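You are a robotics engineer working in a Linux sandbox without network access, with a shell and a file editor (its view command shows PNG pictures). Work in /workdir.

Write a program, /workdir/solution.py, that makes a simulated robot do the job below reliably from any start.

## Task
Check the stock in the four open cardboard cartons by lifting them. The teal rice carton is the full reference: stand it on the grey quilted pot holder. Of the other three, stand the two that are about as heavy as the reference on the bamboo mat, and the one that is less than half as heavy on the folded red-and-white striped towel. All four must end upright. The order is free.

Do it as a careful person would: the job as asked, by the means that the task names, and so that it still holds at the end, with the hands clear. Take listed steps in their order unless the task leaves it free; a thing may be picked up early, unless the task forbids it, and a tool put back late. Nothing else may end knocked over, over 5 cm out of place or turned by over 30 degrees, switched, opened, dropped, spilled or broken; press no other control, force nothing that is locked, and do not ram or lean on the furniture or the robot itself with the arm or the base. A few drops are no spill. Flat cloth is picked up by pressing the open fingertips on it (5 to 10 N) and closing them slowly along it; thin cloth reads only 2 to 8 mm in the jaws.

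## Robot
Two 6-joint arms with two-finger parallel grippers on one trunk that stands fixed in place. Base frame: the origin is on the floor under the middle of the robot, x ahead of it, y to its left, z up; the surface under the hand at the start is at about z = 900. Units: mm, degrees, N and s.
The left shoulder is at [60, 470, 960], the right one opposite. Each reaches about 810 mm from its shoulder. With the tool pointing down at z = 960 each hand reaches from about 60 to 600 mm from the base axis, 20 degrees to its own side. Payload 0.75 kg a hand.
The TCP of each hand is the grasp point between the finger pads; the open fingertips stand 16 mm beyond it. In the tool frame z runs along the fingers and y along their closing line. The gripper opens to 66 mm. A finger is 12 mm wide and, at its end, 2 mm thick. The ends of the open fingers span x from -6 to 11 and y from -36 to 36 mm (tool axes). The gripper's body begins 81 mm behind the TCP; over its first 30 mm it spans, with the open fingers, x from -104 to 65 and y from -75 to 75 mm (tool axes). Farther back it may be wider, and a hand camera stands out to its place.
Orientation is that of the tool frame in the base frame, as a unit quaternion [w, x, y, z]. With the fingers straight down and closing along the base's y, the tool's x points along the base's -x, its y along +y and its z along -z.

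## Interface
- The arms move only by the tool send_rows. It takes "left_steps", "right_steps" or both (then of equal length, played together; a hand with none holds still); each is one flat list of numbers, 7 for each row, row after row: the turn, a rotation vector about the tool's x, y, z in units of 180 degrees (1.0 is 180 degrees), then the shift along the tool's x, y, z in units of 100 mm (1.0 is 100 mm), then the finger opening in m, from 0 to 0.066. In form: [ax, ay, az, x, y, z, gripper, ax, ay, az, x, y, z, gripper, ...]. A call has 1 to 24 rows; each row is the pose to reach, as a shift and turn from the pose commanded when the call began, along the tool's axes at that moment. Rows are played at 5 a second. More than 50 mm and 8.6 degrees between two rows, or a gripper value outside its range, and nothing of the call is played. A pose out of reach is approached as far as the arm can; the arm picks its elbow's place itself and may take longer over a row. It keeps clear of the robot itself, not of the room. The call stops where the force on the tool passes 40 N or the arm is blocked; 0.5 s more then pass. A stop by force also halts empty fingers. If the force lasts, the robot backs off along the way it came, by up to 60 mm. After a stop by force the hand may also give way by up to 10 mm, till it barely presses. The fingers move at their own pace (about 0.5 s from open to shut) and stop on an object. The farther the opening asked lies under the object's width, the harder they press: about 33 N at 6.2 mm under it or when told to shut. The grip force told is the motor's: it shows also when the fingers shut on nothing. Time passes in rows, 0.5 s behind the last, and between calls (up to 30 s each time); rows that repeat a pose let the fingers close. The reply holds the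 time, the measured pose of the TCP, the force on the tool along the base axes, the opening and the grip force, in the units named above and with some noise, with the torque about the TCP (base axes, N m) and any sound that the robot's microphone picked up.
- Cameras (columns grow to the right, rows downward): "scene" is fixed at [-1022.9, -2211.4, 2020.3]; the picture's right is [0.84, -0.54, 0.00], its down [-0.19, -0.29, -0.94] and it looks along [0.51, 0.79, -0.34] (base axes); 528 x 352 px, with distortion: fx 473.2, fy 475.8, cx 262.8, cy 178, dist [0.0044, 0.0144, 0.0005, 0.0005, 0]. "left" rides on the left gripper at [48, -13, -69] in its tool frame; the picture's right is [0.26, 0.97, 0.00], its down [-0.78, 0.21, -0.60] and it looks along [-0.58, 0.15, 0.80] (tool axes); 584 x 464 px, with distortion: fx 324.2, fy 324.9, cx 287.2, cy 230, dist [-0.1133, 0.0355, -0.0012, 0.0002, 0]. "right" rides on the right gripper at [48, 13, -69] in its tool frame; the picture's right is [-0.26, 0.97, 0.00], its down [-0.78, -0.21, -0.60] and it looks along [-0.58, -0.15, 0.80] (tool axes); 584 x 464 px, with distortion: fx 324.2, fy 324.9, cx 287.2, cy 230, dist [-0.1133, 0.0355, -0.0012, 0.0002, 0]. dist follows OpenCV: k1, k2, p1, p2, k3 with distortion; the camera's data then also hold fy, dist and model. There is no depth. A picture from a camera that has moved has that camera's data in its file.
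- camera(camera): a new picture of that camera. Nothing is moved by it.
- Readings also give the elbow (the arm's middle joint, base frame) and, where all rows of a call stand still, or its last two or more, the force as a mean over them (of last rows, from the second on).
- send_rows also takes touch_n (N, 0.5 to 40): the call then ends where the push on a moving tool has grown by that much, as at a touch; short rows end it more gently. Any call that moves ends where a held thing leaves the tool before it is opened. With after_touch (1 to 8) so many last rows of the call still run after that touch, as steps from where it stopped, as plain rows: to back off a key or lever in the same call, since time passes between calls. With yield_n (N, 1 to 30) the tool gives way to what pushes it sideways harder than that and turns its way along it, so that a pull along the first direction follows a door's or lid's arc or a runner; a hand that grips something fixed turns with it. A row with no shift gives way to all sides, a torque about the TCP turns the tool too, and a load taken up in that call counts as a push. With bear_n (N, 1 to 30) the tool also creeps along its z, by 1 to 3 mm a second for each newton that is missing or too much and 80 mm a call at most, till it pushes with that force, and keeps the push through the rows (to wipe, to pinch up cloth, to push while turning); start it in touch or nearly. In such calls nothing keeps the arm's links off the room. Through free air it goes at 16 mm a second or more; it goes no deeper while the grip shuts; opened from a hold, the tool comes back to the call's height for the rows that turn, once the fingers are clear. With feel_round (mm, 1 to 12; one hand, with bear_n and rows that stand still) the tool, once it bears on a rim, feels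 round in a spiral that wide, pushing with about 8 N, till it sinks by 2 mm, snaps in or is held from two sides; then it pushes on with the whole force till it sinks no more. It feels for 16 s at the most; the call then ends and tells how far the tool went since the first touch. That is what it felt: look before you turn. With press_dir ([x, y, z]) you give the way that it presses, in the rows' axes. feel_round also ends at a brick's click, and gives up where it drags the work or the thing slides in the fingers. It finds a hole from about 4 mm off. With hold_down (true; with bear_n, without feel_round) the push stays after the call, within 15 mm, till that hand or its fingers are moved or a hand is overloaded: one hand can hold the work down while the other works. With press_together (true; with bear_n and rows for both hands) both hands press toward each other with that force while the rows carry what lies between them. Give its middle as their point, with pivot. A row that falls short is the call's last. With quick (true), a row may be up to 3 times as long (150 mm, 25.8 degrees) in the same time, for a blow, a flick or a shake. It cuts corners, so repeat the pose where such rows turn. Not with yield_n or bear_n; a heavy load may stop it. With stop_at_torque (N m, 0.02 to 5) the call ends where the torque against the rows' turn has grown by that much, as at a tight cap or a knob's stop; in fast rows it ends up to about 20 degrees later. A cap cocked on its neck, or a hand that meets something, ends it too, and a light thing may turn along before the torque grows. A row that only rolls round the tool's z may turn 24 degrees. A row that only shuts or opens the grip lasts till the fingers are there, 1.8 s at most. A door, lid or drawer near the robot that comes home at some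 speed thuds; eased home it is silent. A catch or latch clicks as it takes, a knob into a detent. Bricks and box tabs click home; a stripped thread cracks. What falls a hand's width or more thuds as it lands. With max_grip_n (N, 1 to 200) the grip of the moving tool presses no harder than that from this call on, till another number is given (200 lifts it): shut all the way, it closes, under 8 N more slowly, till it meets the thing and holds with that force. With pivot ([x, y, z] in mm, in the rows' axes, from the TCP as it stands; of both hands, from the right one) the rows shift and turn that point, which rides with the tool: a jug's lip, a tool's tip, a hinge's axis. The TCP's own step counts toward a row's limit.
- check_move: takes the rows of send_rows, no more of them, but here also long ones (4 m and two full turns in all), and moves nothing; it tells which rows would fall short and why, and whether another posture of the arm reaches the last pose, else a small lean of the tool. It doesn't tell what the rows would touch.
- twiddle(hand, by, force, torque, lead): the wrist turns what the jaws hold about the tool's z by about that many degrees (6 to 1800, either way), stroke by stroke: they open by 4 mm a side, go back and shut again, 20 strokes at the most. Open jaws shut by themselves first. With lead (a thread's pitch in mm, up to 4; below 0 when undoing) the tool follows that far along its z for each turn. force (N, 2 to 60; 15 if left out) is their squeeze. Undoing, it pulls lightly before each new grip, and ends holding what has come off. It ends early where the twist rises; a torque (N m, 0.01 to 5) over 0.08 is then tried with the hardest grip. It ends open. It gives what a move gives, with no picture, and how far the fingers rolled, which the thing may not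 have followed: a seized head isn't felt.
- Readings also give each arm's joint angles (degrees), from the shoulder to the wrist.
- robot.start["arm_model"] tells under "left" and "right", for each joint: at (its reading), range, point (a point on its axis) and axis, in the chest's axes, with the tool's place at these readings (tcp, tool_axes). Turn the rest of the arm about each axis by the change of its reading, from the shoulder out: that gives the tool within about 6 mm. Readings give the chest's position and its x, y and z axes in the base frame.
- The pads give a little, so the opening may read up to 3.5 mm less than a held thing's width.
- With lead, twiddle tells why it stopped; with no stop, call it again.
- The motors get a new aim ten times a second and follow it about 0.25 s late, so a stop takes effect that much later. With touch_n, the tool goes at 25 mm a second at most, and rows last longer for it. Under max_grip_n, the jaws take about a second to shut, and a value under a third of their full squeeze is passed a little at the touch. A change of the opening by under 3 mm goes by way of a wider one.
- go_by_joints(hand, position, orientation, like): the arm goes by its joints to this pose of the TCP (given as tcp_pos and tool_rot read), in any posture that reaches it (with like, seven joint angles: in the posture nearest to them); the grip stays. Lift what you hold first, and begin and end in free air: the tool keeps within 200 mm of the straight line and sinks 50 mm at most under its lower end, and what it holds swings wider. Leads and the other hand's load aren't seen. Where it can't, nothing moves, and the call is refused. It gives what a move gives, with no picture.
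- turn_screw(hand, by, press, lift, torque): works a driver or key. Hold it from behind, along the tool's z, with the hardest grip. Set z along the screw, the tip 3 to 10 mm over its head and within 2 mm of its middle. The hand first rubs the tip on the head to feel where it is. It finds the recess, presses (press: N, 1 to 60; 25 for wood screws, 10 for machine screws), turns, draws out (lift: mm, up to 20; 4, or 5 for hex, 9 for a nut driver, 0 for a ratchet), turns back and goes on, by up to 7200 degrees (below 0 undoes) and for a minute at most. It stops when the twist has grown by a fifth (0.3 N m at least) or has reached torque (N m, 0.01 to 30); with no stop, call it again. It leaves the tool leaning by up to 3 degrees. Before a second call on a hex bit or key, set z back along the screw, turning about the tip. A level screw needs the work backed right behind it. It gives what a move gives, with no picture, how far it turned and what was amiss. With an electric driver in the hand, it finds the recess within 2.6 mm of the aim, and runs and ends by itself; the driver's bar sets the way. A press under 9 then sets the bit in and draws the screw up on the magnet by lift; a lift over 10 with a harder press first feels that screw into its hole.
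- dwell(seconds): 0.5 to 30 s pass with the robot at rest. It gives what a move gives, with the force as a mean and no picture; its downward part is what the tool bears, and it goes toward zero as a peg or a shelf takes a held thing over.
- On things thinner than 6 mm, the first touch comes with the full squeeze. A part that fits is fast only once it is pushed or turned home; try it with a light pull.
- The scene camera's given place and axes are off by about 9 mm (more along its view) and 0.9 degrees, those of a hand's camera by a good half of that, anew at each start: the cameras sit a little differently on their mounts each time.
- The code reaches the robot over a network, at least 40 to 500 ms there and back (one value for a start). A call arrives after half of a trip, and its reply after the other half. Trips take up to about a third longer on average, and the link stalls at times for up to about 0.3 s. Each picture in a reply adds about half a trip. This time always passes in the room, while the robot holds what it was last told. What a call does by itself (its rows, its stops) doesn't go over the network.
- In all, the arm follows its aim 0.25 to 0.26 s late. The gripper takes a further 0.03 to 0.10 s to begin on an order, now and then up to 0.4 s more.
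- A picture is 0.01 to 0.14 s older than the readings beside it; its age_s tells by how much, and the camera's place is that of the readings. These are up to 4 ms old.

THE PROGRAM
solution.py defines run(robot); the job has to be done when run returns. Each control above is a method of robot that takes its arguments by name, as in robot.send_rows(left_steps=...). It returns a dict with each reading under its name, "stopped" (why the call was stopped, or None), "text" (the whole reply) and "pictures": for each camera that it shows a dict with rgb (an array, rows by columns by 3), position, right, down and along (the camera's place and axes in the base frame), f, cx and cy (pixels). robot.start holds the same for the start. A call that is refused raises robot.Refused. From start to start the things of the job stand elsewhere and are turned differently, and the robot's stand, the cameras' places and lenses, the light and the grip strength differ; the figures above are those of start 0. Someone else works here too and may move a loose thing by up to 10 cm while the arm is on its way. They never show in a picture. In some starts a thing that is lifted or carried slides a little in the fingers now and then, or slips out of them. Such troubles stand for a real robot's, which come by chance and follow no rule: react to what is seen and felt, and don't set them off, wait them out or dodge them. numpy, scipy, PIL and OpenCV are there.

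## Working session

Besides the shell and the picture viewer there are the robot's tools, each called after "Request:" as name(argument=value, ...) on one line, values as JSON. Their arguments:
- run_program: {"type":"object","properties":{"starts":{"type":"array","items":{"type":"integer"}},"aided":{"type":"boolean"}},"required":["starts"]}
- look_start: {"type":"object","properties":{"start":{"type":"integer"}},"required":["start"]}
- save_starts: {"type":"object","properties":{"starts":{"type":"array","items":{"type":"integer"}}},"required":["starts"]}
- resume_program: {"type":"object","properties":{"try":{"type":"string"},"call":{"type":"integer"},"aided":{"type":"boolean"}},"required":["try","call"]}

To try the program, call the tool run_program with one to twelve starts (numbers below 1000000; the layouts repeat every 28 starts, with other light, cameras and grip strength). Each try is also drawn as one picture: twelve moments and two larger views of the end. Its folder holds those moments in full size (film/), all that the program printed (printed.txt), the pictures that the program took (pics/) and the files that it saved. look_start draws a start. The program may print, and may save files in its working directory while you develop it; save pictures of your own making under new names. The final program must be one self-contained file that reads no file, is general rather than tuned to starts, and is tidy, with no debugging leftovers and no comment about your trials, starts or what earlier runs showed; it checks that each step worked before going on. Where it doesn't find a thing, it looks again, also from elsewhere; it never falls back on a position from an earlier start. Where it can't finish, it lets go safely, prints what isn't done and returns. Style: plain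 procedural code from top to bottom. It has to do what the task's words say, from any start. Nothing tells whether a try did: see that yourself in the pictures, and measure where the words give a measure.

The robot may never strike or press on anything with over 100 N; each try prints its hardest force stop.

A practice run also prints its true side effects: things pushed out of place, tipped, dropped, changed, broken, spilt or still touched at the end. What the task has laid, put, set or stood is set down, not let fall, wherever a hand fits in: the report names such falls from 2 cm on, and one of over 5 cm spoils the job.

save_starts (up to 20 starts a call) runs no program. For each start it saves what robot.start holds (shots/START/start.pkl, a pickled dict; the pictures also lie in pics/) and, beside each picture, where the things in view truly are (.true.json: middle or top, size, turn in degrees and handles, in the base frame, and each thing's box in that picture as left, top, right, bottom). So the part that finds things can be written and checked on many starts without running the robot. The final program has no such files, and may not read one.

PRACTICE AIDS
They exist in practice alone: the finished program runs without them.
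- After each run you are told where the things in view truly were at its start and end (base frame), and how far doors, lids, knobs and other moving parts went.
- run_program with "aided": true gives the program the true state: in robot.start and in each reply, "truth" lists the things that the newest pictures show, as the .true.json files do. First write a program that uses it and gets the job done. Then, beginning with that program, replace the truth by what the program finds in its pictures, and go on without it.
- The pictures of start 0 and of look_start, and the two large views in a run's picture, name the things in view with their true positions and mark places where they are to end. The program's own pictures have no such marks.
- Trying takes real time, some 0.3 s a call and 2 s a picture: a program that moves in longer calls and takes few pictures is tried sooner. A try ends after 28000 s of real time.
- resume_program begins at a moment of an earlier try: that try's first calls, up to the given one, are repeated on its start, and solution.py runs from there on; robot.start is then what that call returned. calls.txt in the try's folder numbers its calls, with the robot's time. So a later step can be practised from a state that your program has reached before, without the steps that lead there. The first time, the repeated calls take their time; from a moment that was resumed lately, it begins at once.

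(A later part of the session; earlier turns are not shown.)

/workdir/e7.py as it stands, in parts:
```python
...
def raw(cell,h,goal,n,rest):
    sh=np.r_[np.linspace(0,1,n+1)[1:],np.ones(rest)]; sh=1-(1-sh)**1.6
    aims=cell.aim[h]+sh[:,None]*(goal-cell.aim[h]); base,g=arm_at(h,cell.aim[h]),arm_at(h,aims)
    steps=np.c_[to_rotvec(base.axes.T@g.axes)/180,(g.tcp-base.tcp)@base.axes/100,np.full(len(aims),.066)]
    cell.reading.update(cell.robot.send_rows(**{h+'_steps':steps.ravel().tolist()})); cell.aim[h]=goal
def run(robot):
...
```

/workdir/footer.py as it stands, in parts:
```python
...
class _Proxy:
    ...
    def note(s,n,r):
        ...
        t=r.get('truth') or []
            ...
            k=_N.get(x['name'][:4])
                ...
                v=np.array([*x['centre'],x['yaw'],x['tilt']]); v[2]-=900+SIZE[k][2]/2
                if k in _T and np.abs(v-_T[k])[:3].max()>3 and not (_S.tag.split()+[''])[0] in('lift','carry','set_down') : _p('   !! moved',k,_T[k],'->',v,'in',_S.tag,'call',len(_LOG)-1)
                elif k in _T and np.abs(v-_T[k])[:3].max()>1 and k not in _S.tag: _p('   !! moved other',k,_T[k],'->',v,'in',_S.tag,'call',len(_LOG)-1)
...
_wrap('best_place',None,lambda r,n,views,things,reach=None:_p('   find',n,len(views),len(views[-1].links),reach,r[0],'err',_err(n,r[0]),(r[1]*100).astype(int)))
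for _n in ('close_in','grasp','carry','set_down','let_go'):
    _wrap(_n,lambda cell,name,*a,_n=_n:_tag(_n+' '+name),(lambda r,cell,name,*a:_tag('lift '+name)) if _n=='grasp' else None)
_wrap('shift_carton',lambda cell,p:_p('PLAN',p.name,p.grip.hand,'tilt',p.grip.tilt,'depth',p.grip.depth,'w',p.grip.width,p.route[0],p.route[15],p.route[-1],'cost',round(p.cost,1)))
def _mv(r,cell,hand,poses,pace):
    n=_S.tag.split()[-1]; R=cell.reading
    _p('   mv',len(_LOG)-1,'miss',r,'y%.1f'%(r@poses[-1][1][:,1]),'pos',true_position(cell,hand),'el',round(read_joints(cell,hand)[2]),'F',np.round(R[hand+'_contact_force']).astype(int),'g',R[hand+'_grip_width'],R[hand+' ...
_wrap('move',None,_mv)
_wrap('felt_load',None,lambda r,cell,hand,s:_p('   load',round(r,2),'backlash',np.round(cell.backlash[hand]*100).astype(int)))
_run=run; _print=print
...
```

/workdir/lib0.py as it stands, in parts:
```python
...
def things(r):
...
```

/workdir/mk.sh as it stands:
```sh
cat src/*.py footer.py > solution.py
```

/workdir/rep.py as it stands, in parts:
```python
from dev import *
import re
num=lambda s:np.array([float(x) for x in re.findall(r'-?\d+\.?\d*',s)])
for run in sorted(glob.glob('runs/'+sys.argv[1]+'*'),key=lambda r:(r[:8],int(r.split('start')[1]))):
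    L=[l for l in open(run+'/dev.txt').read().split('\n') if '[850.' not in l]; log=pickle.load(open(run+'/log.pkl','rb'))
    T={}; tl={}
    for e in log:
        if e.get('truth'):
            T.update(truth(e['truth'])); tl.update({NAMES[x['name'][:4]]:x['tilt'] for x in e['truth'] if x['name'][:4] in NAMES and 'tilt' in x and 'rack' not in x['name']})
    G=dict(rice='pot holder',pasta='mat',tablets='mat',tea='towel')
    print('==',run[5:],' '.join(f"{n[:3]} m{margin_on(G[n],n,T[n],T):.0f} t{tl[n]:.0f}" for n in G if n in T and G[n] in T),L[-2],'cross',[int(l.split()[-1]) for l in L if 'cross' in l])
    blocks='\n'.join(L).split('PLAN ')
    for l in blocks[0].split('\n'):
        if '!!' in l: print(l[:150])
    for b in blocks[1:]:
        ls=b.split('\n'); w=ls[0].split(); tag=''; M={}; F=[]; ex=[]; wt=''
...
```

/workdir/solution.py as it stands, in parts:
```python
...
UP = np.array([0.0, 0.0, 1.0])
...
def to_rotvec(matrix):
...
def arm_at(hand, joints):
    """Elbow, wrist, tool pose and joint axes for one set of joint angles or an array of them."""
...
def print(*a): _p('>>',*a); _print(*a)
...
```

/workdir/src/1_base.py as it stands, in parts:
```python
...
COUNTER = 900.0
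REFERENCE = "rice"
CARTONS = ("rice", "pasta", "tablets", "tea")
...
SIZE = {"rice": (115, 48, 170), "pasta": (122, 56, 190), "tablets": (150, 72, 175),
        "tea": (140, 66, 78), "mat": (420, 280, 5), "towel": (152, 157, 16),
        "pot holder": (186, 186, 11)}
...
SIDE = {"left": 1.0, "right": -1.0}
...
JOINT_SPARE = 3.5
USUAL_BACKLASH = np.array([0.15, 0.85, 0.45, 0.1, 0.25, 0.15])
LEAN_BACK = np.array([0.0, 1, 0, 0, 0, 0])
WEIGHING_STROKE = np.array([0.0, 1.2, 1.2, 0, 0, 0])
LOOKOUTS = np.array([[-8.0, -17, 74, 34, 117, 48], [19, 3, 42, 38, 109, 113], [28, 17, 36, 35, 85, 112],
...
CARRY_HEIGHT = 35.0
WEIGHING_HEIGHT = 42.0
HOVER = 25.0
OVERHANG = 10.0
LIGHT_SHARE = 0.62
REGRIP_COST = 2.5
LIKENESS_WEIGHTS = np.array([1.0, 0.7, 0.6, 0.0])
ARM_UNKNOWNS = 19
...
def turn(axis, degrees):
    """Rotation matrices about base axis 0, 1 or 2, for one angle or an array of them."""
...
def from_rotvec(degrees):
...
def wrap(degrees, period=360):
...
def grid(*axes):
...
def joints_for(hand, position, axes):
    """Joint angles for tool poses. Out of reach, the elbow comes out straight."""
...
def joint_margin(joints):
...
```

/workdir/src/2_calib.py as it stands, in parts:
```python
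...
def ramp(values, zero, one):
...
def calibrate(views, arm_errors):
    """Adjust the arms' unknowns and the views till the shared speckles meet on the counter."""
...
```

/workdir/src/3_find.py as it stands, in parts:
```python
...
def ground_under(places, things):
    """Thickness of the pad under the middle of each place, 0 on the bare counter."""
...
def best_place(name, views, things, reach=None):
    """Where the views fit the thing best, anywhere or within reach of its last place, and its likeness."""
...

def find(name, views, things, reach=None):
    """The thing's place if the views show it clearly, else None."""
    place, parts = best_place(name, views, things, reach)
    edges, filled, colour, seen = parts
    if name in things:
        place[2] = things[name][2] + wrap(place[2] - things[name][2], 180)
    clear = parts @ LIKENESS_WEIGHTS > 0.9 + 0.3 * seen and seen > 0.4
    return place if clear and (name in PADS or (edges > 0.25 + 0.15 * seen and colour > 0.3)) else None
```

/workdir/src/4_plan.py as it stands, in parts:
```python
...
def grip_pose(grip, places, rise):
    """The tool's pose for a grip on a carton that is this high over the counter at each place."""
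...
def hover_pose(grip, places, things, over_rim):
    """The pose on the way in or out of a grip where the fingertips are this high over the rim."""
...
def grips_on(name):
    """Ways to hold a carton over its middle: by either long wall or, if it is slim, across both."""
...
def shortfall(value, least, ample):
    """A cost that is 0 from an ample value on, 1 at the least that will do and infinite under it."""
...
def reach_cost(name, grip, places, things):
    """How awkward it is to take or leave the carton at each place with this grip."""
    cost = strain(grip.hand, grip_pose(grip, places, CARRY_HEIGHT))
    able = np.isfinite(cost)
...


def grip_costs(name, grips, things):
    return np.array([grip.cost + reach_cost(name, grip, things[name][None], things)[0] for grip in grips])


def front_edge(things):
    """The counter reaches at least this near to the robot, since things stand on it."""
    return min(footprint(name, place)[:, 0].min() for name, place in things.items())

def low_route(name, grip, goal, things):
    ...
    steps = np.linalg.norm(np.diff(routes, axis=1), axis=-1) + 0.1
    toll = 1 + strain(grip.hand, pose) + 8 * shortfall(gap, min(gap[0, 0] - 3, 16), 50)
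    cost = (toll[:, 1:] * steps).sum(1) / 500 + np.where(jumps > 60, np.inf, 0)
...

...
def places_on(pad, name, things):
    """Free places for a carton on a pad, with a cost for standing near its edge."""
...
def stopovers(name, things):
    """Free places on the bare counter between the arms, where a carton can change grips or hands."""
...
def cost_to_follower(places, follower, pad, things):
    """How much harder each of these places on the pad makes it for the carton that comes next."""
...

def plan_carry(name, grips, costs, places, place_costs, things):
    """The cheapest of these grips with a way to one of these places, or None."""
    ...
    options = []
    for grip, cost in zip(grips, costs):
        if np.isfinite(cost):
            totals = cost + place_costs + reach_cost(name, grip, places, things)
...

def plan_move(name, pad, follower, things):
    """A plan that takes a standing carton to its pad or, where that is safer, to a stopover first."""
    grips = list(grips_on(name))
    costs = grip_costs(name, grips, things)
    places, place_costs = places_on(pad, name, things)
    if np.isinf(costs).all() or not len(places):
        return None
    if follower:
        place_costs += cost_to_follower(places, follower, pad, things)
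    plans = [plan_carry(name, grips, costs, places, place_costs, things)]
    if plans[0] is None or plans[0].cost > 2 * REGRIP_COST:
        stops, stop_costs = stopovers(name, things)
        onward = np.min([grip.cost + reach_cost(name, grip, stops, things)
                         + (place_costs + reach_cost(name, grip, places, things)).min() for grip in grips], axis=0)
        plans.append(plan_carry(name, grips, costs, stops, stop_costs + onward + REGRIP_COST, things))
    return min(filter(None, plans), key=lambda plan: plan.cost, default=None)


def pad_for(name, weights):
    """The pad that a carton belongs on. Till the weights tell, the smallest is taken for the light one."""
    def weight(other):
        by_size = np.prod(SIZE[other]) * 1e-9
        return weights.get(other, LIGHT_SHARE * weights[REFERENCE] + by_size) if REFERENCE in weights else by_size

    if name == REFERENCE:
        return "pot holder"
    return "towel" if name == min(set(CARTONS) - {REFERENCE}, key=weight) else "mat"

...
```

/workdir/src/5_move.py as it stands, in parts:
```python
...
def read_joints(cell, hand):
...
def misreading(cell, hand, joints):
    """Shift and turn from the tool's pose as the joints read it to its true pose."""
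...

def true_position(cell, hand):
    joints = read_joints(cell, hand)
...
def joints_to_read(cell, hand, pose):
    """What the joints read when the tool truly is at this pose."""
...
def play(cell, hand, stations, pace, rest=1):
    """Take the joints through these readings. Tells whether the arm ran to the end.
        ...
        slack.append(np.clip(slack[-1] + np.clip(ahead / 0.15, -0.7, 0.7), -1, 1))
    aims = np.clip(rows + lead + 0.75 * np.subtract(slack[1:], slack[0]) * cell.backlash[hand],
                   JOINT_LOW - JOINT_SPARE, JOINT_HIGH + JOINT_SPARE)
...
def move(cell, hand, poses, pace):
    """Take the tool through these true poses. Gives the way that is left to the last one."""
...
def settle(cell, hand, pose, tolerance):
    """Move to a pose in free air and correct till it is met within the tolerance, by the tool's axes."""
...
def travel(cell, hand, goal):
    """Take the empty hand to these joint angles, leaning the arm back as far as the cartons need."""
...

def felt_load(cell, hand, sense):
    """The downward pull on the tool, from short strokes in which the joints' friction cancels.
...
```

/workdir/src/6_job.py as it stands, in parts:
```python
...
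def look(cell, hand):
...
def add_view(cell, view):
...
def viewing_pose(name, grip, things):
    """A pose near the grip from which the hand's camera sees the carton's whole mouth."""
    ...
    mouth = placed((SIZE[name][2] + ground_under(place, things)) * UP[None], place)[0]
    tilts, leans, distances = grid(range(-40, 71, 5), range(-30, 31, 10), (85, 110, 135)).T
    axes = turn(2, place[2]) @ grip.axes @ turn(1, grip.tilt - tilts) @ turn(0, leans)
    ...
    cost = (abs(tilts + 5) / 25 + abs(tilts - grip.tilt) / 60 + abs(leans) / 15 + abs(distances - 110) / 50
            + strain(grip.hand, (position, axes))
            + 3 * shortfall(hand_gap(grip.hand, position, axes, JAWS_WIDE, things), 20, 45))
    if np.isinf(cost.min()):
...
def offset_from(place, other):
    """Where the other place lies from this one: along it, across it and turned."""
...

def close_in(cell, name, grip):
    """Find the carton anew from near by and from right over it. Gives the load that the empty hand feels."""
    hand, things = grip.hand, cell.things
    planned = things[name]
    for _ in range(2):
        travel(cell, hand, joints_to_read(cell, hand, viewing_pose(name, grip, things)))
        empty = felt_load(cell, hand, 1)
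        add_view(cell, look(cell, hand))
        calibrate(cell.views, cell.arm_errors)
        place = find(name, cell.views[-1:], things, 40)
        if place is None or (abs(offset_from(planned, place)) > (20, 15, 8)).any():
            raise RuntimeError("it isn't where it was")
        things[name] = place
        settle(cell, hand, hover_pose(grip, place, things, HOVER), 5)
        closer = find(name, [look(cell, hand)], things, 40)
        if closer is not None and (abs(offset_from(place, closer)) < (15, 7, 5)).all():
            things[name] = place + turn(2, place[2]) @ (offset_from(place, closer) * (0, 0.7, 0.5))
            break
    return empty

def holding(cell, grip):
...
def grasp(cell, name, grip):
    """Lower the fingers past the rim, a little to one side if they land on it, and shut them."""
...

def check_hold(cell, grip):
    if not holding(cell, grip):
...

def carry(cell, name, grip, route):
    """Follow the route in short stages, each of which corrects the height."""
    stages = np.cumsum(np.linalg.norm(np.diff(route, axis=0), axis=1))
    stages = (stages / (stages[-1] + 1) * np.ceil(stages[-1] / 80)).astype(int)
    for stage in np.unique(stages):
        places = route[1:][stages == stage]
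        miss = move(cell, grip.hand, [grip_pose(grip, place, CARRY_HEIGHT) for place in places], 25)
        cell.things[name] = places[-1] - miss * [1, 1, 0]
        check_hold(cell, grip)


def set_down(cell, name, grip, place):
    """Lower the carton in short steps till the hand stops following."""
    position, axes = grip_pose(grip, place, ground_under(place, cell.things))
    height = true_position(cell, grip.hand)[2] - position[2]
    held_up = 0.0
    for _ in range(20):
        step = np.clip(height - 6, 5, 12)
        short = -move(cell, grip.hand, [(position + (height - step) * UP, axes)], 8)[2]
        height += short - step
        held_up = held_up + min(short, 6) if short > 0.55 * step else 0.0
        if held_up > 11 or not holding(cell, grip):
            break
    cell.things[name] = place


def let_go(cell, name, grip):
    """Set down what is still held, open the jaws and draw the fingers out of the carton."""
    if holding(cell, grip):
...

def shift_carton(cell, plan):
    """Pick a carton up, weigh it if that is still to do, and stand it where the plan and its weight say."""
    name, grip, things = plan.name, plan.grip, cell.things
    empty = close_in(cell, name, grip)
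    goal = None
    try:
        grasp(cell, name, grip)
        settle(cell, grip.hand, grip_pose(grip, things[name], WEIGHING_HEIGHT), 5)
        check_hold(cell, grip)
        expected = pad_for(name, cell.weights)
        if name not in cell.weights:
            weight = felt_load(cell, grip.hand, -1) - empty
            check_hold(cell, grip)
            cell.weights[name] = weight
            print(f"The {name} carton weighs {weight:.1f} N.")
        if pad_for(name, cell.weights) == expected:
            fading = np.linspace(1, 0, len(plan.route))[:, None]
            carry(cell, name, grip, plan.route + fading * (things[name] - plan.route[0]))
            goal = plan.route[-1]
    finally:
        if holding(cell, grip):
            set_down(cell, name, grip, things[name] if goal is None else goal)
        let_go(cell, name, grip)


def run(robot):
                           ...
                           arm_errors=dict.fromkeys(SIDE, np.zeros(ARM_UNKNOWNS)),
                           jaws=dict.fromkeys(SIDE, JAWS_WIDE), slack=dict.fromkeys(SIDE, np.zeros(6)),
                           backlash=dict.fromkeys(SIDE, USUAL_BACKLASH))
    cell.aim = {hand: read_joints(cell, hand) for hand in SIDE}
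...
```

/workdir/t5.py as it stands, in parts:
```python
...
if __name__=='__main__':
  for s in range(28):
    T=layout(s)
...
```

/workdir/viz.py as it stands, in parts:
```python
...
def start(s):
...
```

```bash
cd /workdir && cat > e8.py <<'E'

def run(robot):
    np.set_printoptions(suppress=True,precision=1,linewidth=200)
    R=dict(robot.start); h='left'
    def go(dz,n=4):
        q=np.delete(R[h+'_joint angles'],2); a=arm_at(h,q)
        rows=[np.r_[0,0,0,(dz*min(1,k/n)*UP)@a.axes/100,0] for k in range(1,n+3)]
        R.update(robot.send_rows(left_steps=np.ravel(rows).tolist()))
        print(dz,np.delete(R[h+'_joint angles'],2),R[h+'_tcp_pos'],R.get(h+'_mean force'),(R['stopped'] or '')[:20],[l[:150] for l in R['text'].split('\n') if 'reach' in l])
    for dz in (0,10,10,10,10,10,10,-10,-10,-10,-10,-10,-10,40,-40): go(dz)
E
cat src/*.py e8.py > solution.py
```

```text
(no output)
```

Request:
resume_program(try="014_start26", call=324)

```text
start 26: the program ran to its end; ended at 682 s after 15 calls; force stops 1, the hardest at 40 N; side effects: rice box is still touched; picture: runs/016_start26/film.png
truly, at the start (base frame, mm): fragrant rice box middle [451.0, -34.0, 985.0], turned -2.0 degrees; pot holder middle [568.0, 219.0, 906.0], turned -172.0 degrees; tea box middle [382.0, -349.0, 939.0], turned 175.0 degrees; folded tea towel middle [406.0, -540.0, 908.0], turned 35.0 degrees; pasta box middle [382.0, -122.0, 995.0], turned -160.0 degrees; bamboo mat middle [670.0, -200.0, 902.0], turned -90.0 degrees; dishwasher tablet box middle [403.0, -227.0, 987.0], turned 174.0 degrees
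truly, at the end (base frame, mm): fragrant rice box middle [448.0, -36.0, 986.0], turned -2.0 degrees; pot holder middle [568.0, 219.0, 906.0], turned -172.0 degrees; tea box middle [405.0, -531.0, 956.0], turned 124.0 degrees; folded tea towel middle [407.0, -540.0, 908.0], turned 35.0 degrees; pasta box middle [619.0, -344.0, 1000.0], turned 180.0 degrees; bamboo mat middle [670.0, -200.0, 902.0], turned -90.0 degrees; dishwasher tablet box middle [643.0, -211.0, 992.0], turned 178.0 degrees
0 [ 66.   45.   36.  -56.4  74.4  66.5] [458.9, -31.3, 1080.2] [-13.19, 30.89, -13.8]  []
10 [ 66.   45.6  32.7 -55.8  75.9  64.2] [458.4, -30.7, 1091.5] [-13.84, 33.4, -15.19]  []
10 [ 66.   46.9  28.5 -55.2  77.5  61.7] [458.8, -31.5, 1100.1] [-13.27, 31.48, -15.53]  []
10 [ 66.   49.2  22.2 -54.6  79.8  58.3] [458.6, -31.3, 1110.4] [-9.71, 23.84, -12.52]  []
10 [ 66.   53.   13.  -53.9  83.1  53.6] [458.2, -30.2, 1117.8] [-1.75, 6.44, -3.77]  []
10 [ 66.   52.9  12.4 -53.9  83.2  53.4] [458.0, -29.2, 1122.3] [-1.75, 6.44, -3.77]  ['left hand out of reach, approached as far as the arm can: row 2 (row 2: the arm is stretched; short by 4.0 mm and 0.0 degrees)']
10 [ 66.   52.8  12.3 -53.6  83.2  53.3] [457.2, -29.3, 1123.5] [-1.75, 6.44, -3.77]  ['left hand out of reach, approached as far as the arm can: row 2 (row 2: the arm is stretched; short by 4.0 mm and 0.0 degrees)']
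-10 [ 66.1  54.6  21.8 -54.   80.   58.6] [461.0, -43.2, 1050.9] [-1.75, 6.44, -3.77] stopped in row 5 (le []
-10 [ 66.4  52.3  26.4 -55.1  78.3  61.5] [459.0, -43.0, 1053.3] [9.13, -26.22, 12.23]  []
-10 [ 66.5  50.6  30.  -55.8  76.7  63.4] [457.9, -42.7, 1052.8] [6.14, -23.38, 16.09]  []
-10 [ 66.7  49.1  33.4 -56.7  75.3  65.6] [456.8, -41.8, 1052.3] [4.73, -21.96, 19.12]  []
-10 [ 66.8  47.8  36.2 -57.5  74.1  67.4] [455.7, -41.1, 1052.0] [2.18, -19.21, 22.6]  []
-10 [ 66.8  47.   38.  -58.3  73.   68.8] [456.0, -41.0, 1052.0] [1.03, -18.6, 26.12]  []
40 [ 66.2  52.   26.7 -54.5  77.9  61.4] [459.7, -42.9, 1053.2] [-12.94, 27.68, -7.36]  []
-40 [ 66.7  47.6  37.  -58.2  73.2  68.3] [457.3, -42.1, 1051.5] [0.6, -18.14, 25.58]  []
```

```bash
cd /workdir && cat > e8.py <<'E'

def run(robot):
    np.set_printoptions(suppress=True,precision=1,linewidth=200)
    R=dict(robot.start); h='left'; A=[np.array([66.,43.5,35.6,-57.2,74.,66.8])]
    def go(d1,d2,n=4):
        d=np.array([0,d1,d2,0,0,0.]); aims=A[0]+np.minimum(1,np.arange(1,n+3)/n)[:,None]*d
        base,goal=arm_at(h,A[0]),arm_at(h,aims); A[0]=aims[-1]
        steps = np.c_[to_rotvec(base.axes.T @ goal.axes) / 180, (goal.tcp - base.tcp) @ base.axes / 100,np.zeros(len(aims))]
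        R.update(robot.send_rows(left_steps=np.ravel(steps).tolist()))
        q=np.delete(R[h+'_joint angles'],2)
        print(d1,d2,q[1:3],'lead',(A[0]-q)[1:3],R[h+'_tcp_pos'],R.get(h+'_mean force'),(R['stopped'] or '')[:20],[l[:150] for l in R['text'].split('\n') if 'reach' in l])
    for k in range(7): go(-1,0)
    for k in range(3): go(-2,3)
E
cat src/*.py e8.py > solution.py
```

```text
(no output)
```

Request:
resume_program(try="014_start26", call=324)

```text
start 26: the program ran to its end; ended at 674 s after 10 calls; force stops 3, the hardest at 40 N; side effects: rice box is still touched; picture: runs/017_start26/film.png
truly, at the start (base frame, mm): fragrant rice box middle [451.0, -34.0, 985.0], turned -2.0 degrees; pot holder middle [568.0, 219.0, 906.0], turned -172.0 degrees; tea box middle [382.0, -349.0, 939.0], turned 175.0 degrees; folded tea towel middle [406.0, -540.0, 908.0], turned 35.0 degrees; pasta box middle [382.0, -122.0, 995.0], turned -160.0 degrees; bamboo mat middle [670.0, -200.0, 902.0], turned -90.0 degrees; dishwasher tablet box middle [403.0, -227.0, 987.0], turned 174.0 degrees
truly, at the end (base frame, mm): fragrant rice box middle [436.0, -16.0, 988.0], turned -1.0 degrees; pot holder middle [568.0, 219.0, 906.0], turned -172.0 degrees; tea box middle [405.0, -531.0, 956.0], turned 124.0 degrees; folded tea towel middle [407.0, -540.0, 908.0], turned 35.0 degrees; pasta box middle [619.0, -344.0, 1000.0], turned 180.0 degrees; bamboo mat middle [670.0, -200.0, 902.0], turned -90.0 degrees; dishwasher tablet box middle [643.0, -211.0, 992.0], turned 178.0 degrees
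-1 0 [44.9 35.6] lead [-2.4  0. ] [458.8, -31.3, 1083.2] [4.55, -10.11, -0.71]  []
-1 0 [44.9 36. ] lead [-3.4 -0.4] [458.4, -30.7, 1081.4] [11.69, -25.95, 0.19]  []
-1 0 [44.8 36. ] lead [-4.3 -0.4] [458.2, -30.8, 1081.7] [10.29, -21.54, -5.57]  []
-1 0 [44.8 36.3] lead [-5.3 -0.7] [457.7, -31.4, 1079.6] [10.29, -21.54, -5.57] stopped in row 2 (le []
-1 0 [44.8 36.5] lead [-6.3 -0.9] [456.9, -31.7, 1077.2] [6.81, -15.63, 0.59]  []
-1 0 [44.7 37. ] lead [-7.2 -1.4] [456.7, -31.4, 1074.3] [-0.4, 0.26, -11.26]  []
-1 0 [44.7 36. ] lead [-8.2 -0.4] [456.3, -31.1, 1079.6] [15.16, -35.83, 1.89] stopped in row 6 (le []
-2 3 [44.6 39.4] lead [-10.1  -0.8] [454.8, -27.9, 1060.0] [11.94, -27.17, 0.48]  []
-2 3 [43.7 41.5] lead [-11.2   0.1] [452.1, -24.0, 1054.9] [11.94, -27.17, 0.48] stopped in row 5 (le []
-2 3 [42.8 43.3] lead [-12.3   1.3] [448.3, -23.3, 1053.8] [10.76, -29.4, 8.13]  []
```

```bash
cd /workdir && python3 - <<'E'
import re
def sub(f,a,b):
    s=open(f).read(); assert s.count(a)==1,(f,a,s.count(a)); open(f,'w').write(s.replace(a,b))
def func(f,name,new):
    s=open(f).read(); m=re.search(r'^def '+name+r'\(.*?(?=^def |\Z)',s,re.S|re.M); assert m,name
    tail='\n\n\n' if m.end()<len(s) else '\n'
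    open(f,'w').write(s[:m.start()]+(new.strip('\n')+tail if new.strip() else '')+s[m.end():])
open('ed.py','w').write('''import re
def sub(f,a,b):
    s=open(f).read(); assert s.count(a)==1,(f,a,s.count(a)); open(f,'w').write(s.replace(a,b))
def func(f,name,new):
    s=open(f).read(); m=re.search(r'^def '+name+r'\\(.*?(?=^def |\\Z)',s,re.S|re.M); assert m,name
    tail='\\n\\n\\n' if m.end()<len(s) else '\\n'
    open(f,'w').write(s[:m.start()]+(new.strip('\\n')+tail if new.strip() else '')+s[m.end():])
B,C,F,P,M,J=['src/'+n+'.py' for n in '1_base 2_calib 3_find 4_plan 5_move 6_job'.split()]
''')
from ed import *
sub(B,'USUAL_BACKLASH = np.array([0.15, 0.85, 0.45, 0.1, 0.25, 0.15])','BACKLASH = np.array([0.11, 0.72, 0.33, 0.08, 0.19, 0.11])')
sub(B,'np.array([0.0, 1.2, 1.2, 0, 0, 0])','np.array([0.0, 2.0, 1.7, 0, 0, 0])')
sub(M,'0.75 * np.subtract(slack[1:], slack[0]) * cell.backlash[hand]','np.subtract(slack[1:], slack[0]) * BACKLASH')
sub(M,'''        cell.reading.update(cell.robot.send_rows(''','''        cell.reading.pop(hand + "_mean force", None)
        cell.reading.update(cell.robot.send_rows(''')
func(M,'true_position','''
def true_pose(cell, hand):
    joints = read_joints(cell, hand)
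    arm, change = arm_at(hand, joints), misreading(cell, hand, joints)
    return arm.tcp + change[:3], from_rotvec(change[3:]) @ arm.axes
''')
sub(M,'true_position(cell, hand)','true_pose(cell, hand)[0]')
func(M,'felt_load','''
def felt_support(cell, hand):
    """The upward push on the tool, read along the slant on which the joints' friction shows least."""
    outward = np.cross(arm_at(hand, read_joints(cell, hand)).hinges[1], UP)
    return cell.reading.get(hand + "_mean force", cell.reading[hand + "_contact_force"]) @ (UP - 0.65 * outward)


def felt_load(cell, hand, sense):
    """The downward pull on the tool, from strokes in which the joints' friction cancels; None if stopped.

    The strokes go up and back for a sense of 1, down and back for -1.
    """
    pushes = []
    for way in (sense, -sense) * 2:
        joints = read_joints(cell, hand)
        arm = arm_at(hand, joints)
        stroke = arm_at(hand, joints - way * WEIGHING_STROKE).wrist - arm.wrist
        if not play(cell, hand, [joints_for(hand, arm.tcp + stroke, arm.axes)], 10, rest=3):
            return None
        pushes.append(felt_support(cell, hand))
    return -np.mean(pushes)
''')
func(P,'strain','''
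def strain(hand, pose, laden=False):
    """A cost for joints near their limits and, with a load, for a nearly stretched arm."""
    joints = joints_for(hand, *pose)
    return 2 * shortfall(joint_margin(joints), 0, 22) + laden * (np.maximum(56 - joints[..., 2], 0) / 9) ** 2
''')
sub(P,'cost = strain(grip.hand, grip_pose(grip, places, CARRY_HEIGHT))','cost = strain(grip.hand, grip_pose(grip, places, CARRY_HEIGHT), laden=True)')
sub(P,'toll = 1 + strain(grip.hand, pose) +','toll = 1 + strain(grip.hand, pose, laden=True) +')
E
(python3 t5.py > v/t5a.txt &  python3 t5.py pasta > v/t5b.txt; wait); cat v/t5a.txt; head -12 v/t5b.txt
```

```text
Still running in the background as job /tmp/bash_jobs.1000/11230904cfa6 (pid 3478).
```

```bash
cd /workdir && cat v/t5a.txt; head -12 v/t5b.txt
```

```text
0 ric l t5 d36 m35 j28 c-2.5|tab r t30 d36 m40 j32 c2.0|tea r t5 d36 m8 j45 c0.4|pas l t45 d36S m40 j29 c3.6 7s
1 ric l t10 d36 m35 j28 c-2.2|tab r t30 d36 m42 j25 c1.6|tea r t5 d36 m8 j26 c0.4|pas l t50 d36S m49 j33 c3.7 5s
2 ric l t5 d36 m35 j25 c-2.4|tea r t10 d36 m8 j48 c0.6|tab r t35 d30 m27 j31 c2.0|pas l t55 d36S m39 j21 c3.8 5s
3 ric l t25 d30 m35 j33 c-1.6|tea r t15 d36 m8 j35 c0.7|tab r t35 d30 m27 j31 c2.7|pas r t65 d36S m36 j10 c4.2 10s
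4 ric l t5 d36 m35 j27 c-2.5|tea r t5 d36 m9 j47 c0.5|tab r t35 d30 m27 j31 c2.3|pas l t25 d33 m29 j30 c1.7 9s
5 ric l t5 d36 m35 j26 c-2.3|tea r t5 d36 m8 j32 c1.9|tab r t30 d36 m40 j30 c1.3|pas l t-30 d27 m20 j27 c3.3 8s
6 ric l t15 d36 m35 j31 c-2.4|tea r t5 d36 m8 j42 c0.4|tab r t40 d24 m27 j29 c3.8|pas r t65 d36S m36 j26 c4.9 9s
7 ric l t10 d36 m35 j28 c-2.3|tea r t5 d36 m8 j33 c0.4|tab r t35 d30 m40 j33 c2.2|pas r t65 d36S m49 j29 c4.0 9s
8 ric l t5 d36 m35 j28 c-2.4|tea r t5 d36 m8 j41 c0.4|tab r t-40 d24 m12 j26 c6.0|pas l t30 d27 m16 j30 c3.3 12s
10 ric l t5 d36 m35 j30 c-2.5|tea r t5 d36 m8 j25 c0.5|pas l t55 d36S m35 j19 c4.3|tab l t35 d30 m27 j23 c4.0 12s
11 ric l t10 d36 m36 j25 c-2.3|tab r t35 d30 m27 j32 c3.3|tea r t5 d36 m8 j30 c0.3|pas r t60 d36S m49 j26 c4.0 7s
12 ric l t5 d36 m35 j28 c-2.6|tea r t5 d36 m8 j38 c0.5|tab r t40 d24 m27 j30 c3.1|pas l t50 d36S m39 j27 c3.7 6s
13 ric l t5 d36 m35 j28 c-2.5|tea r t5 d36 m8 j46 c0.8|tab r t-40 d24 m27 j27 c3.1|pas l t50 d36S m48 j29 c3.7 7s
14 ric l t5 d36 m35 j28 c-2.5|tea r t20 d36 m8 j22 c1.3|pas l t30 d27 m29 j31 c2.0|tab r t40 d24 m27 j32 c2.9 7s
15 ric l t10 d36 m35 j28 c-2.4|tea r t5 d36 m8 j44 c0.4|tab r t35 d30 m40 j29 c2.4|pas l t65 d36S m49 j27 c4.1 14s
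16 ric l t5 d36 m35 j29 c-2.6|tab r t30 d36 m40 j30 c1.3|tea r t5 d36 m8 j28 c0.5|pas l t-30 d27 m20 j27 c3.3 6s
17 ric l t5 d36 m35 j28 c-2.4|tab r t30 d36 m40 j26 c1.9|tea r t5 d36 m8 j40 c0.4|pas r t65 d36S m48 j22 c4.0 6s
18 ric l t5 d36 m35 j32 c-2.4|tea r t5 d36 m8 j25 c0.6|tab l t40 d24 m36 j26 c3.3|pas l t25 d33 m20 j27 c3.5 8s
19 ric l t10 d36 m35 j17 c-1.4|tea r t10 d36 m8 j34 c0.5|tab r t35 d30 m27 j27 c2.1|pas l t55 d36S m39 j23 c3.8 8s
20 ric l t5 d36 m35 j26 c-2.5|tea r t25 d36 m8 j22 c1.4|tab r t35 d30 m28 j27 c2.4|pas r t25 d33 m35 j27 c3.7 9s
21 ric l t20 d36 m31 j33 c-2.0|tea r t5 d36 m8 j31 c0.6|tab r t35 d30 m40 j36 c3.1|pas r t60 d36S m48 j20 c3.9 10s
22 ric l t5 d36 m35 j29 c-2.5|tea r t5 d36 m8 j37 c0.5|tab l t35 d30 m41 j28 c1.8|pas l t20 d36 m35 j21 c3.0 9s
23 ric l t5 d36 m35 j28 c-2.5|tea r t30 d33 m8 j26 c1.4|pas l t20 d36 m-161 j31 c6.4|pas l t60 d36S m47 j13 c3.9|tab l t30 d36 m27 j31 c2.6 18s
24 ric l t5 d36 m35 j28 c-2.6|tea r t5 d36 m8 j44 c0.5|tab r t-40 d24 m12 j22 c4.9|pas l t55 d36S m41 j35 c3.7 10s
25 ric l t5 d36 m35 j27 c-2.6|tab r t30 d36 m42 j34 c2.1|tea r t5 d36 m8 j41 c0.4|pas l t50 d36S m48 j33 c3.6 6s
26 tea r t5 d36 m8 j37 c0.4|tab r t35 d30 m40 j34 c3.1|pas r t55 d36S m49 j24 c4.0|ric l t65 d36S m35 j27 c-0.0 12s
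27 ric l t5 d36 m35 j24 c-2.5|tab r t35 d30 m46 j31 c1.8|tea r t5 d36 m8 j45 c0.5|pas l t50 d36S m44 j31 c3.6 5s
0 ric l t5 d36 m35 j28 c-2.5|tab r t30 d36 m40 j32 c2.0|tea back|pas l t15 d36 m-371 j28 c3.4|pas r t25 d33 m-329 j34 c3.5|pas r t20 d36 m-329 j35 c3.2|pas r t20 d36 m-329 j35 c3.2|pas r t20 d36 m-329 j35 c3.2|pas r t20 d36 m-329 j35 c3.2 48s
1 ric l t10 d36 m35 j28 c-2.2|tab r t30 d36 m42 j25 c1.6|tea back|pas l t20 d36 m-388 j33 c3.7|pas l t25 d33 m-348 j34 c3.5|pas r t15 d36 m-348 j28 c3.2|pas r t15 d36 m-348 j28 c3.2|pas r t15 d36 m-348 j28 c3.2|pas r t15 d36 m-348 j28 c3.2 47s
2 ric l t5 d36 m35 j25 c-2.4|tea back|tab r t35 d30 m27 j25 c6.0|pas l t30 d27 m-284 j28 c5.2|pas r t25 d33 m-270 j31 c3.7|pas r t25 d33 m-270 j36 c3.6|pas r t25 d33 m-270 j36 c3.6|pas r t25 d33 m-270 j36 c3.6|pas r t25 d33 m-270 j36 c3.6 44s
3 ric l t25 d30 m35 j33 c-1.6|tea back|pas r t25 d33 m17 j11 c3.7|tab r t35 d30 m27 j31 c4.2|tea r t40 d21 m17 j24 c6.2 11s
4 ric l t5 d36 m35 j27 c-2.5|tea back|tea r t30 d33 m45 j30 c1.7|tab r t25 d36 m-188 j31 c5.9|tab r t5 d36 m-188 j27 c5.0|tab r t5 d36 m-188 j27 c5.0|tab r t5 d36 m-188 j27 c5.0|tab r t5 d36 m-188 j27 c5.0|tab r t5 d36 m-188 j27 c5.0 32s
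5 ric l t5 d36 m35 j26 c-2.3|tea back|tab r t35 d30 m42 j19 c3.7|pas l t25 d33 m-467 j25 c4.0|pas l t15 d36 m-468 j28 c3.5|pas l t15 d36 m-468 j28 c3.4|pas l t15 d36 m-468 j28 c3.4|pas l t15 d36 m-468 j28 c3.4|pas l t15 d36 m-468 j28 c3.4 49s
6 ric l t15 d36 m35 j31 c-2.4|tea back|tea r t30 d33 m15 j30 c7.7|tab r t-45 d18 m15 j23 c8.7|pas r t55 d36S m13 j32 c4.7 13s
7 ric l t10 d36 m35 j28 c-2.3|tea back|tea r t35 d27 m32 j28 c3.1|tab r t30 d36 m27 j34 c2.4|pas r t30 d27 m15 j24 c3.3 11s
8 ric l t5 d36 m35 j28 c-2.4|tea back|tea r t35 d27 m30 j28 c3.0|tab r t40 d24 m-148 j26 c9.1|tab r t20 d36 m-148 j33 c7.5|tab r t20 d36 m-148 j33 c7.5|tab r t20 d36 m-148 j33 c7.5|tab r t20 d36 m-148 j33 c7.5|tab r t20 d36 m-148 j33 c7.5 28s
10 ric l t5 d36 m35 j30 c-2.5|tea back|tab l t45 d18 m27 j0 c8.5|pas l t15 d36 m-282 j26 c6.4|pas l t15 d36 m-282 j26 c6.2|pas l t15 d36 m-282 j26 c6.2|pas l t15 d36 m-282 j26 c6.2|pas l t15 d36 m-282 j26 c6.2|pas l t15 d36 m-282 j26 c6.2 37s
11 ric l t10 d36 m36 j25 c-2.3|tab r t35 d30 m27 j32 c3.3|tea back|pas r t15 d36 m-322 j25 c3.2|pas r t10 d36 m-283 j24 c3.1|pas r t10 d36 m-283 j28 c2.9|pas r t10 d36 m-283 j28 c2.9|pas r t10 d36 m-283 j28 c2.9|pas r t10 d36 m-283 j28 c2.9 38s
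12 ric l t5 d36 m35 j28 c-2.6|tea back|tea r t30 d33 m32 j27 c1.6|pas l t10 d36 m-471 j24 c7.7|tab l t40 d24 m27 j27 c3.5|pas l t25 d33 m-326 j31 c4.7|pas r t30 d27 m17 j28 c2.3 12s
```

```bash
cd /workdir && python3 - <<'E'
from ed import *
func(P,'grip_costs','''
def grip_costs(name, grips, things):
    """How awkward each grip is for lifting the carton. Leaning far out, the shoulder is too weak to lift."""
    leans = np.array([joints_for(grip.hand, *grip_pose(grip, things[name], 0))[1] for grip in grips])
    return ([grip.cost + reach_cost(name, grip, things[name][None], things)[0] for grip in grips]
            + 5 * ramp(leans, 32, 42) ** 2)
''')
sub(P,'def plan_carry(name, grips, costs, places, place_costs, things):','def plan_carry(name, grips, places, place_costs, things):')
sub(P,'''    for grip, cost in zip(grips, costs):
        if np.isfinite(cost):''','''    for grip, cost in zip(grips, grip_costs(name, grips, things)):
        if np.isfinite(cost):''')
func(P,'plan_move','''
def plan_move(name, pad, follower, things):
    """A plan that takes a standing carton to its pad or, where that is safer, to a stopover first."""
    grips = list(grips_on(name))
    places, place_costs = places_on(pad, name, things)
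    if not len(places):
        return None
    if follower:
        place_costs += cost_to_follower(places, follower, pad, things)
    plans = [plan_carry(name, grips, places, place_costs, things)]
    if plans[0] is None or plans[0].cost > 2 * REGRIP_COST:
        stops, stop_costs = stopovers(name, things)
        onward = np.min([grip.cost + reach_cost(name, grip, stops, things)
                         + (place_costs + reach_cost(name, grip, places, things)).min() for grip in grips], axis=0)
        first = plan_carry(name, grips, stops, stop_costs + onward + REGRIP_COST, things)
        second = first and plan_carry(name, grips, places, place_costs, {**things, name: first.route[-1]})
        if second:
            first.cost = max(first.cost, REGRIP_COST + second.cost)
            plans.append(first)
    return min(filter(None, plans), key=lambda plan: plan.cost, default=None)
''')
sub('t5.py','for s in range(28):','for s in eval(os.environ.get("S","range(28)")):')
E
S="[8,23,24,26]" python3 t5.py & S="range(0,28,2)" timeout 550 python3 t5.py pasta > v/t5b.txt; wait; cat v/t5b.txt | sed 's/ d[0-9]*//g; s/ j[0-9]*//g'
```

```text
8 ric l t5 d36 m35 j28 c-2.4|tea r t5 d36 m8 j41 c0.4|tab r t-40 d24 m12 j26 c6.0|pas l t30 d27 m16 j30 c3.3 15s
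23 ric l t5 d36 m35 j28 c-2.5|tea r t30 d33 m8 j26 c1.4|pas l t20 d36 m-161 j31 c6.4|pas l t60 d36S m47 j13 c3.9|tab l t30 d36 m27 j31 c2.6 22s
24 ric l t5 d36 m35 j28 c-2.6|tea r t5 d36 m8 j44 c0.5|tab r t-40 d24 m12 j22 c4.9|pas l t55 d36S m41 j35 c3.7 12s
26 tea r t5 d36 m8 j37 c0.4|tab r t35 d30 m40 j34 c3.1|pas r t55 d36S m49 j24 c4.0|ric r t50 d36S m-181 j21 c2.1|ric l t25 d30 m35 j32 c-1.7 24s
0 ric l t5 m35 c-2.5|tab r t30 m40 c2.0|tea back|tea r t40 m6 c9.8|pas r t-35 m15 c4.1 16s
2 ric l t5 m35 c-2.4|tea back|tab r t35 m27 c6.0|tea r t25 m6 c17.5|pas l t30 m-284 c5.1|pas r t25 m17 c1.5 20s
4 ric l t5 m35 c-2.5|tea back|tea r t30 m45 c1.7|tab r t-45 m8 c20.5|pas l t15 m-369 c3.7|pas r t25 m17 c1.2 21s
6 ric l t15 m35 c-2.4|tea back|tea r t30 m15 c7.7|tab r t-45 m15 c8.7|pas r t55S m13 c4.7 19s
8 ric l t5 m35 c-2.4|tea back|tea r t35 m30 c3.0|NONE ['pasta', 'tablets'] 19s
10 ric l t5 m35 c-2.5|tea back|tab l t45 m27 c7.7|pas l t15 m-282 c11.2|pas r t65S m10 c8.7|NONE ['tea'] 29s
12 ric l t5 m35 c-2.6|tea back|tea r t30 m32 c1.6|NONE ['pasta', 'tablets'] 12s
14 ric l t5 m35 c-2.5|tea back|tea r t25 m27 c6.3|NONE ['pasta', 'tablets'] 17s
16 ric l t5 m35 c-2.6|tab r t30 m40 c1.3|tea back|pas l t25 m-402 c7.4|pas r t-25 m15 c4.9|tea r t5 m-185 c3.6|tea l t25 m37 c1.1 22s
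18 ric l t5 m35 c-2.4|tea back|tab l t35 m33 c2.0|tea l t40 m39 c3.6|pas l t25 m-320 c4.0|pas r t15 m17 c1.0 15s
20 ric l t5 m35 c-2.5|tea back|tab r t30 m52 c1.8|NONE ['pasta', 'tea'] 20s
22 ric l t5 m35 c-2.5|tea back|tab l t30 m41 c2.0|tea r t35 m20 c3.5|pas l t15 m-332 c4.0|pas r t25 m17 c1.2 17s
24 ric l t5 m35 c-2.6|tea back|tea r t30 m20 c10.4|NONE ['pasta', 'tablets'] 21s
26 tea r t5 m8 c0.4|tab r t35 m40 c3.1|pas r t55S m49 c4.0|ric r t50S m-181 c2.1|ric l t25 m35 c-1.7|tea r t5 m-204 c20.2|tea r t-40 m7 c17.7|pas r t55S m17 c4.4 31s
```

```bash
cd /workdir && python3 - <<'E'
from ed import *
sub(B,'LIGHT_SHARE = 0.62\n','LIGHT_SHARE = 0.62\nLIKELY_FULL_WEIGHT = 5.0\n')
func(P,'pad_for','''
def pad_for(name, weights):
    """The pad that a carton belongs on. Till the weights tell, the smallest is taken for the light one."""
    if name == REFERENCE:
        return "pot holder"
    in_between = LIGHT_SHARE * weights.get(REFERENCE, LIKELY_FULL_WEIGHT)
    light = min(set(CARTONS) - {REFERENCE}, key=lambda other: (weights.get(other, in_between), np.prod(SIZE[other])))
    return "towel" if name == light else "mat"
''')
func(F,'find','''
def find(name, views, things, reach=None):
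    """The thing's place if the views show it clearly, else None. One view from above shows little colour."""
    place, parts = best_place(name, views, things, reach)
    edges, _, colour, seen = parts
    if name in things:
        place[2] = things[name][2] + wrap(place[2] - things[name][2], 180)
    clear = parts @ LIKENESS_WEIGHTS > 0.9 + 0.3 * seen and seen > 0.4
    if name in CARTONS:
        clear = clear and edges > 0.25 + 0.15 * seen and (len(views) == 1 or colour > 0.45)
    return place if clear else None
''')
sub(F,'\n\n\n\ndef find','\n\n\ndef find')
sub(J,'''grid(range(-40, 71, 5), range(-30, 31, 10), (85, 110, 135)).T''','''grid(range(-40, 56, 5), range(-30, 31, 10), (85, 110, 135)).T''')
sub(J,'''            + strain(grip.hand, (position, axes))
''','''            + 5 * ramp(tilts, 20, 55) ** 2 + strain(grip.hand, (position, axes))
''')
func(J,'close_in','''
def close_in(cell, name, grip):
    """Find the carton anew from near by and from right over it, where only the offset across it is sharp."""
    hand, things = grip.hand, cell.things
    planned = things[name]
    for _ in range(2):
        travel(cell, hand, joints_to_read(cell, hand, viewing_pose(name, grip, things)))
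        add_view(cell, look(cell, hand))
        calibrate(cell.views, cell.arm_errors)
        place = find(name, cell.views[-1:], things, 40)
        if place is None or (abs(offset_from(planned, place)) > (20, 15, 8)).any():
            raise RuntimeError("it isn't where it was")
        things[name] = place
        settle(cell, hand, hover_pose(grip, place, things, HOVER), 5)
        closer = find(name, [look(cell, hand)], things, 40)
        if closer is not None and (abs(offset_from(place, closer)) < (max(15, grip.tilt - 15), 7, 5)).all():
            things[name] = place + turn(2, place[2]) @ (offset_from(place, closer) * (0, 0.7, 0.5))
            return
''')
func(J,'check_hold','''
def check_hold(cell, name, grip):
    """Note where the held carton has got to, and give its height over the counter."""
    position, axes = true_pose(cell, grip.hand)
    yaw = cell.things[name][2]
    yaw += to_rotvec(axes @ (turn(2, yaw) @ grip.axes).T)[2]
    x, y, z = position - turn(2, yaw) @ grip.tcp
    cell.things[name] = np.array([x, y, yaw])
    if not holding(cell, grip):
        raise RuntimeError("it slipped out of the fingers")
    return z - COUNTER


def load_at(cell, hand, pose, sense):
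    for _ in range(3):
        settle(cell, hand, pose, 5)
        load = felt_load(cell, hand, sense)
        if load is not None:
            return load
    raise RuntimeError("the weighing strokes were stopped")
''')
func(J,'carry','''
def carry(cell, name, grip, route):
    """Follow the route in short stages, each of which corrects the height. A sunken carton is raised first."""
    for _ in range(25):
        if check_hold(cell, name, grip) < CARRY_HEIGHT - 14:
            settle(cell, grip.hand, grip_pose(grip, cell.things[name], CARRY_HEIGHT), 6)
        way = np.cumsum(np.linalg.norm(np.diff(route, axis=0, prepend=[cell.things[name]]), axis=1))
        stage = route[:max(1, (way <= way[-1] / np.ceil(way[-1] / 80) + 1).sum())]
        move(cell, grip.hand, [grip_pose(grip, place, CARRY_HEIGHT) for place in stage], 25)
        check_hold(cell, name, grip)
        nearest = np.linalg.norm(stage - cell.things[name], axis=1).argmin()
        route = route[nearest + 1 if cell.reading["stopped"] else len(stage):]
        if not len(route):
            return
    raise RuntimeError("the arm doesn't get through with it")
''')
func(J,'set_down','''
def set_down(cell, name, grip, place):
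    """Lower the carton in short steps till the hand stops following or is pushed up."""
    position, axes = grip_pose(grip, place, ground_under(place, cell.things))
    height = true_pose(cell, grip.hand)[0][2] - position[2]
    held_up, least = 0.0, np.inf
    for _ in range(20):
        step = np.clip(height - 6, 5, 12)
        short = -move(cell, grip.hand, [(position + (height - step) * UP, axes)], 8)[2]
        height += short - step
        held_up = max(0, held_up + min(short, 5) - 0.3 * step)
        support = felt_support(cell, grip.hand)
        least = min(least, support)
        if held_up > 7 or (held_up > 0 and support > least + 5) or support > 18 or height < -22:
            break
    cell.things[name] = place
''')
func(J,'shift_carton','''
def shift_carton(cell, plan):
    """Pick a carton up, weigh it if that is still to do, and stand it where the plan and its weight say."""
    name, grip, things = plan.name, plan.grip, cell.things
    expected = pad_for(name, cell.weights)
    close_in(cell, name, grip)
    if name not in cell.weights:
        empty = load_at(cell, grip.hand, hover_pose(grip, things[name], things, HOVER), 1)
    route = plan.route + np.linspace(1, 0, len(plan.route))[:, None] * (things[name] - plan.route[0])
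    goal = None
    try:
        grasp(cell, name, grip)
        if name not in cell.weights:
            laden = load_at(cell, grip.hand, grip_pose(grip, things[name], WEIGHING_HEIGHT), -1)
            check_hold(cell, name, grip)
            cell.weights[name] = laden - empty
            print(f"The {name} carton weighs {laden - empty:.1f} N.")
        if pad_for(name, cell.weights) == expected:
            carry(cell, name, grip, route[1:])
            goal = route[-1]
    finally:
        if holding(cell, grip):
            set_down(cell, name, grip, things[name] if goal is None else goal)
        let_go(cell, name, grip)
''')
sub(J,''', slack=dict.fromkeys(SIDE, np.zeros(6)),
                           backlash=dict.fromkeys(SIDE, USUAL_BACKLASH))''',''', slack=dict.fromkeys(SIDE, np.zeros(6)))''')
sub('footer.py',"true_position(cell,hand)","true_pose(cell,hand)[0]")
sub('footer.py',",'backlash',np.round(cell.backlash[hand]*100).astype(int)))","))\n_wrap('grasp',None,lambda r,cell,name,grip:cell.robot.camera(camera=grip.hand))\n_wrap('set_down',lambda cell,name,grip,place:cell.robot.camera(camera=grip.hand))")
sub('footer.py',"round(r,2)","r and round(r,2)")
sub('footer.py',"'g',R[hand","'S%.1f'%felt_support(cell,hand),'g',R[hand")
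E
sh mk.sh; python3 -c "import solution"
```

```text
(no output)
```

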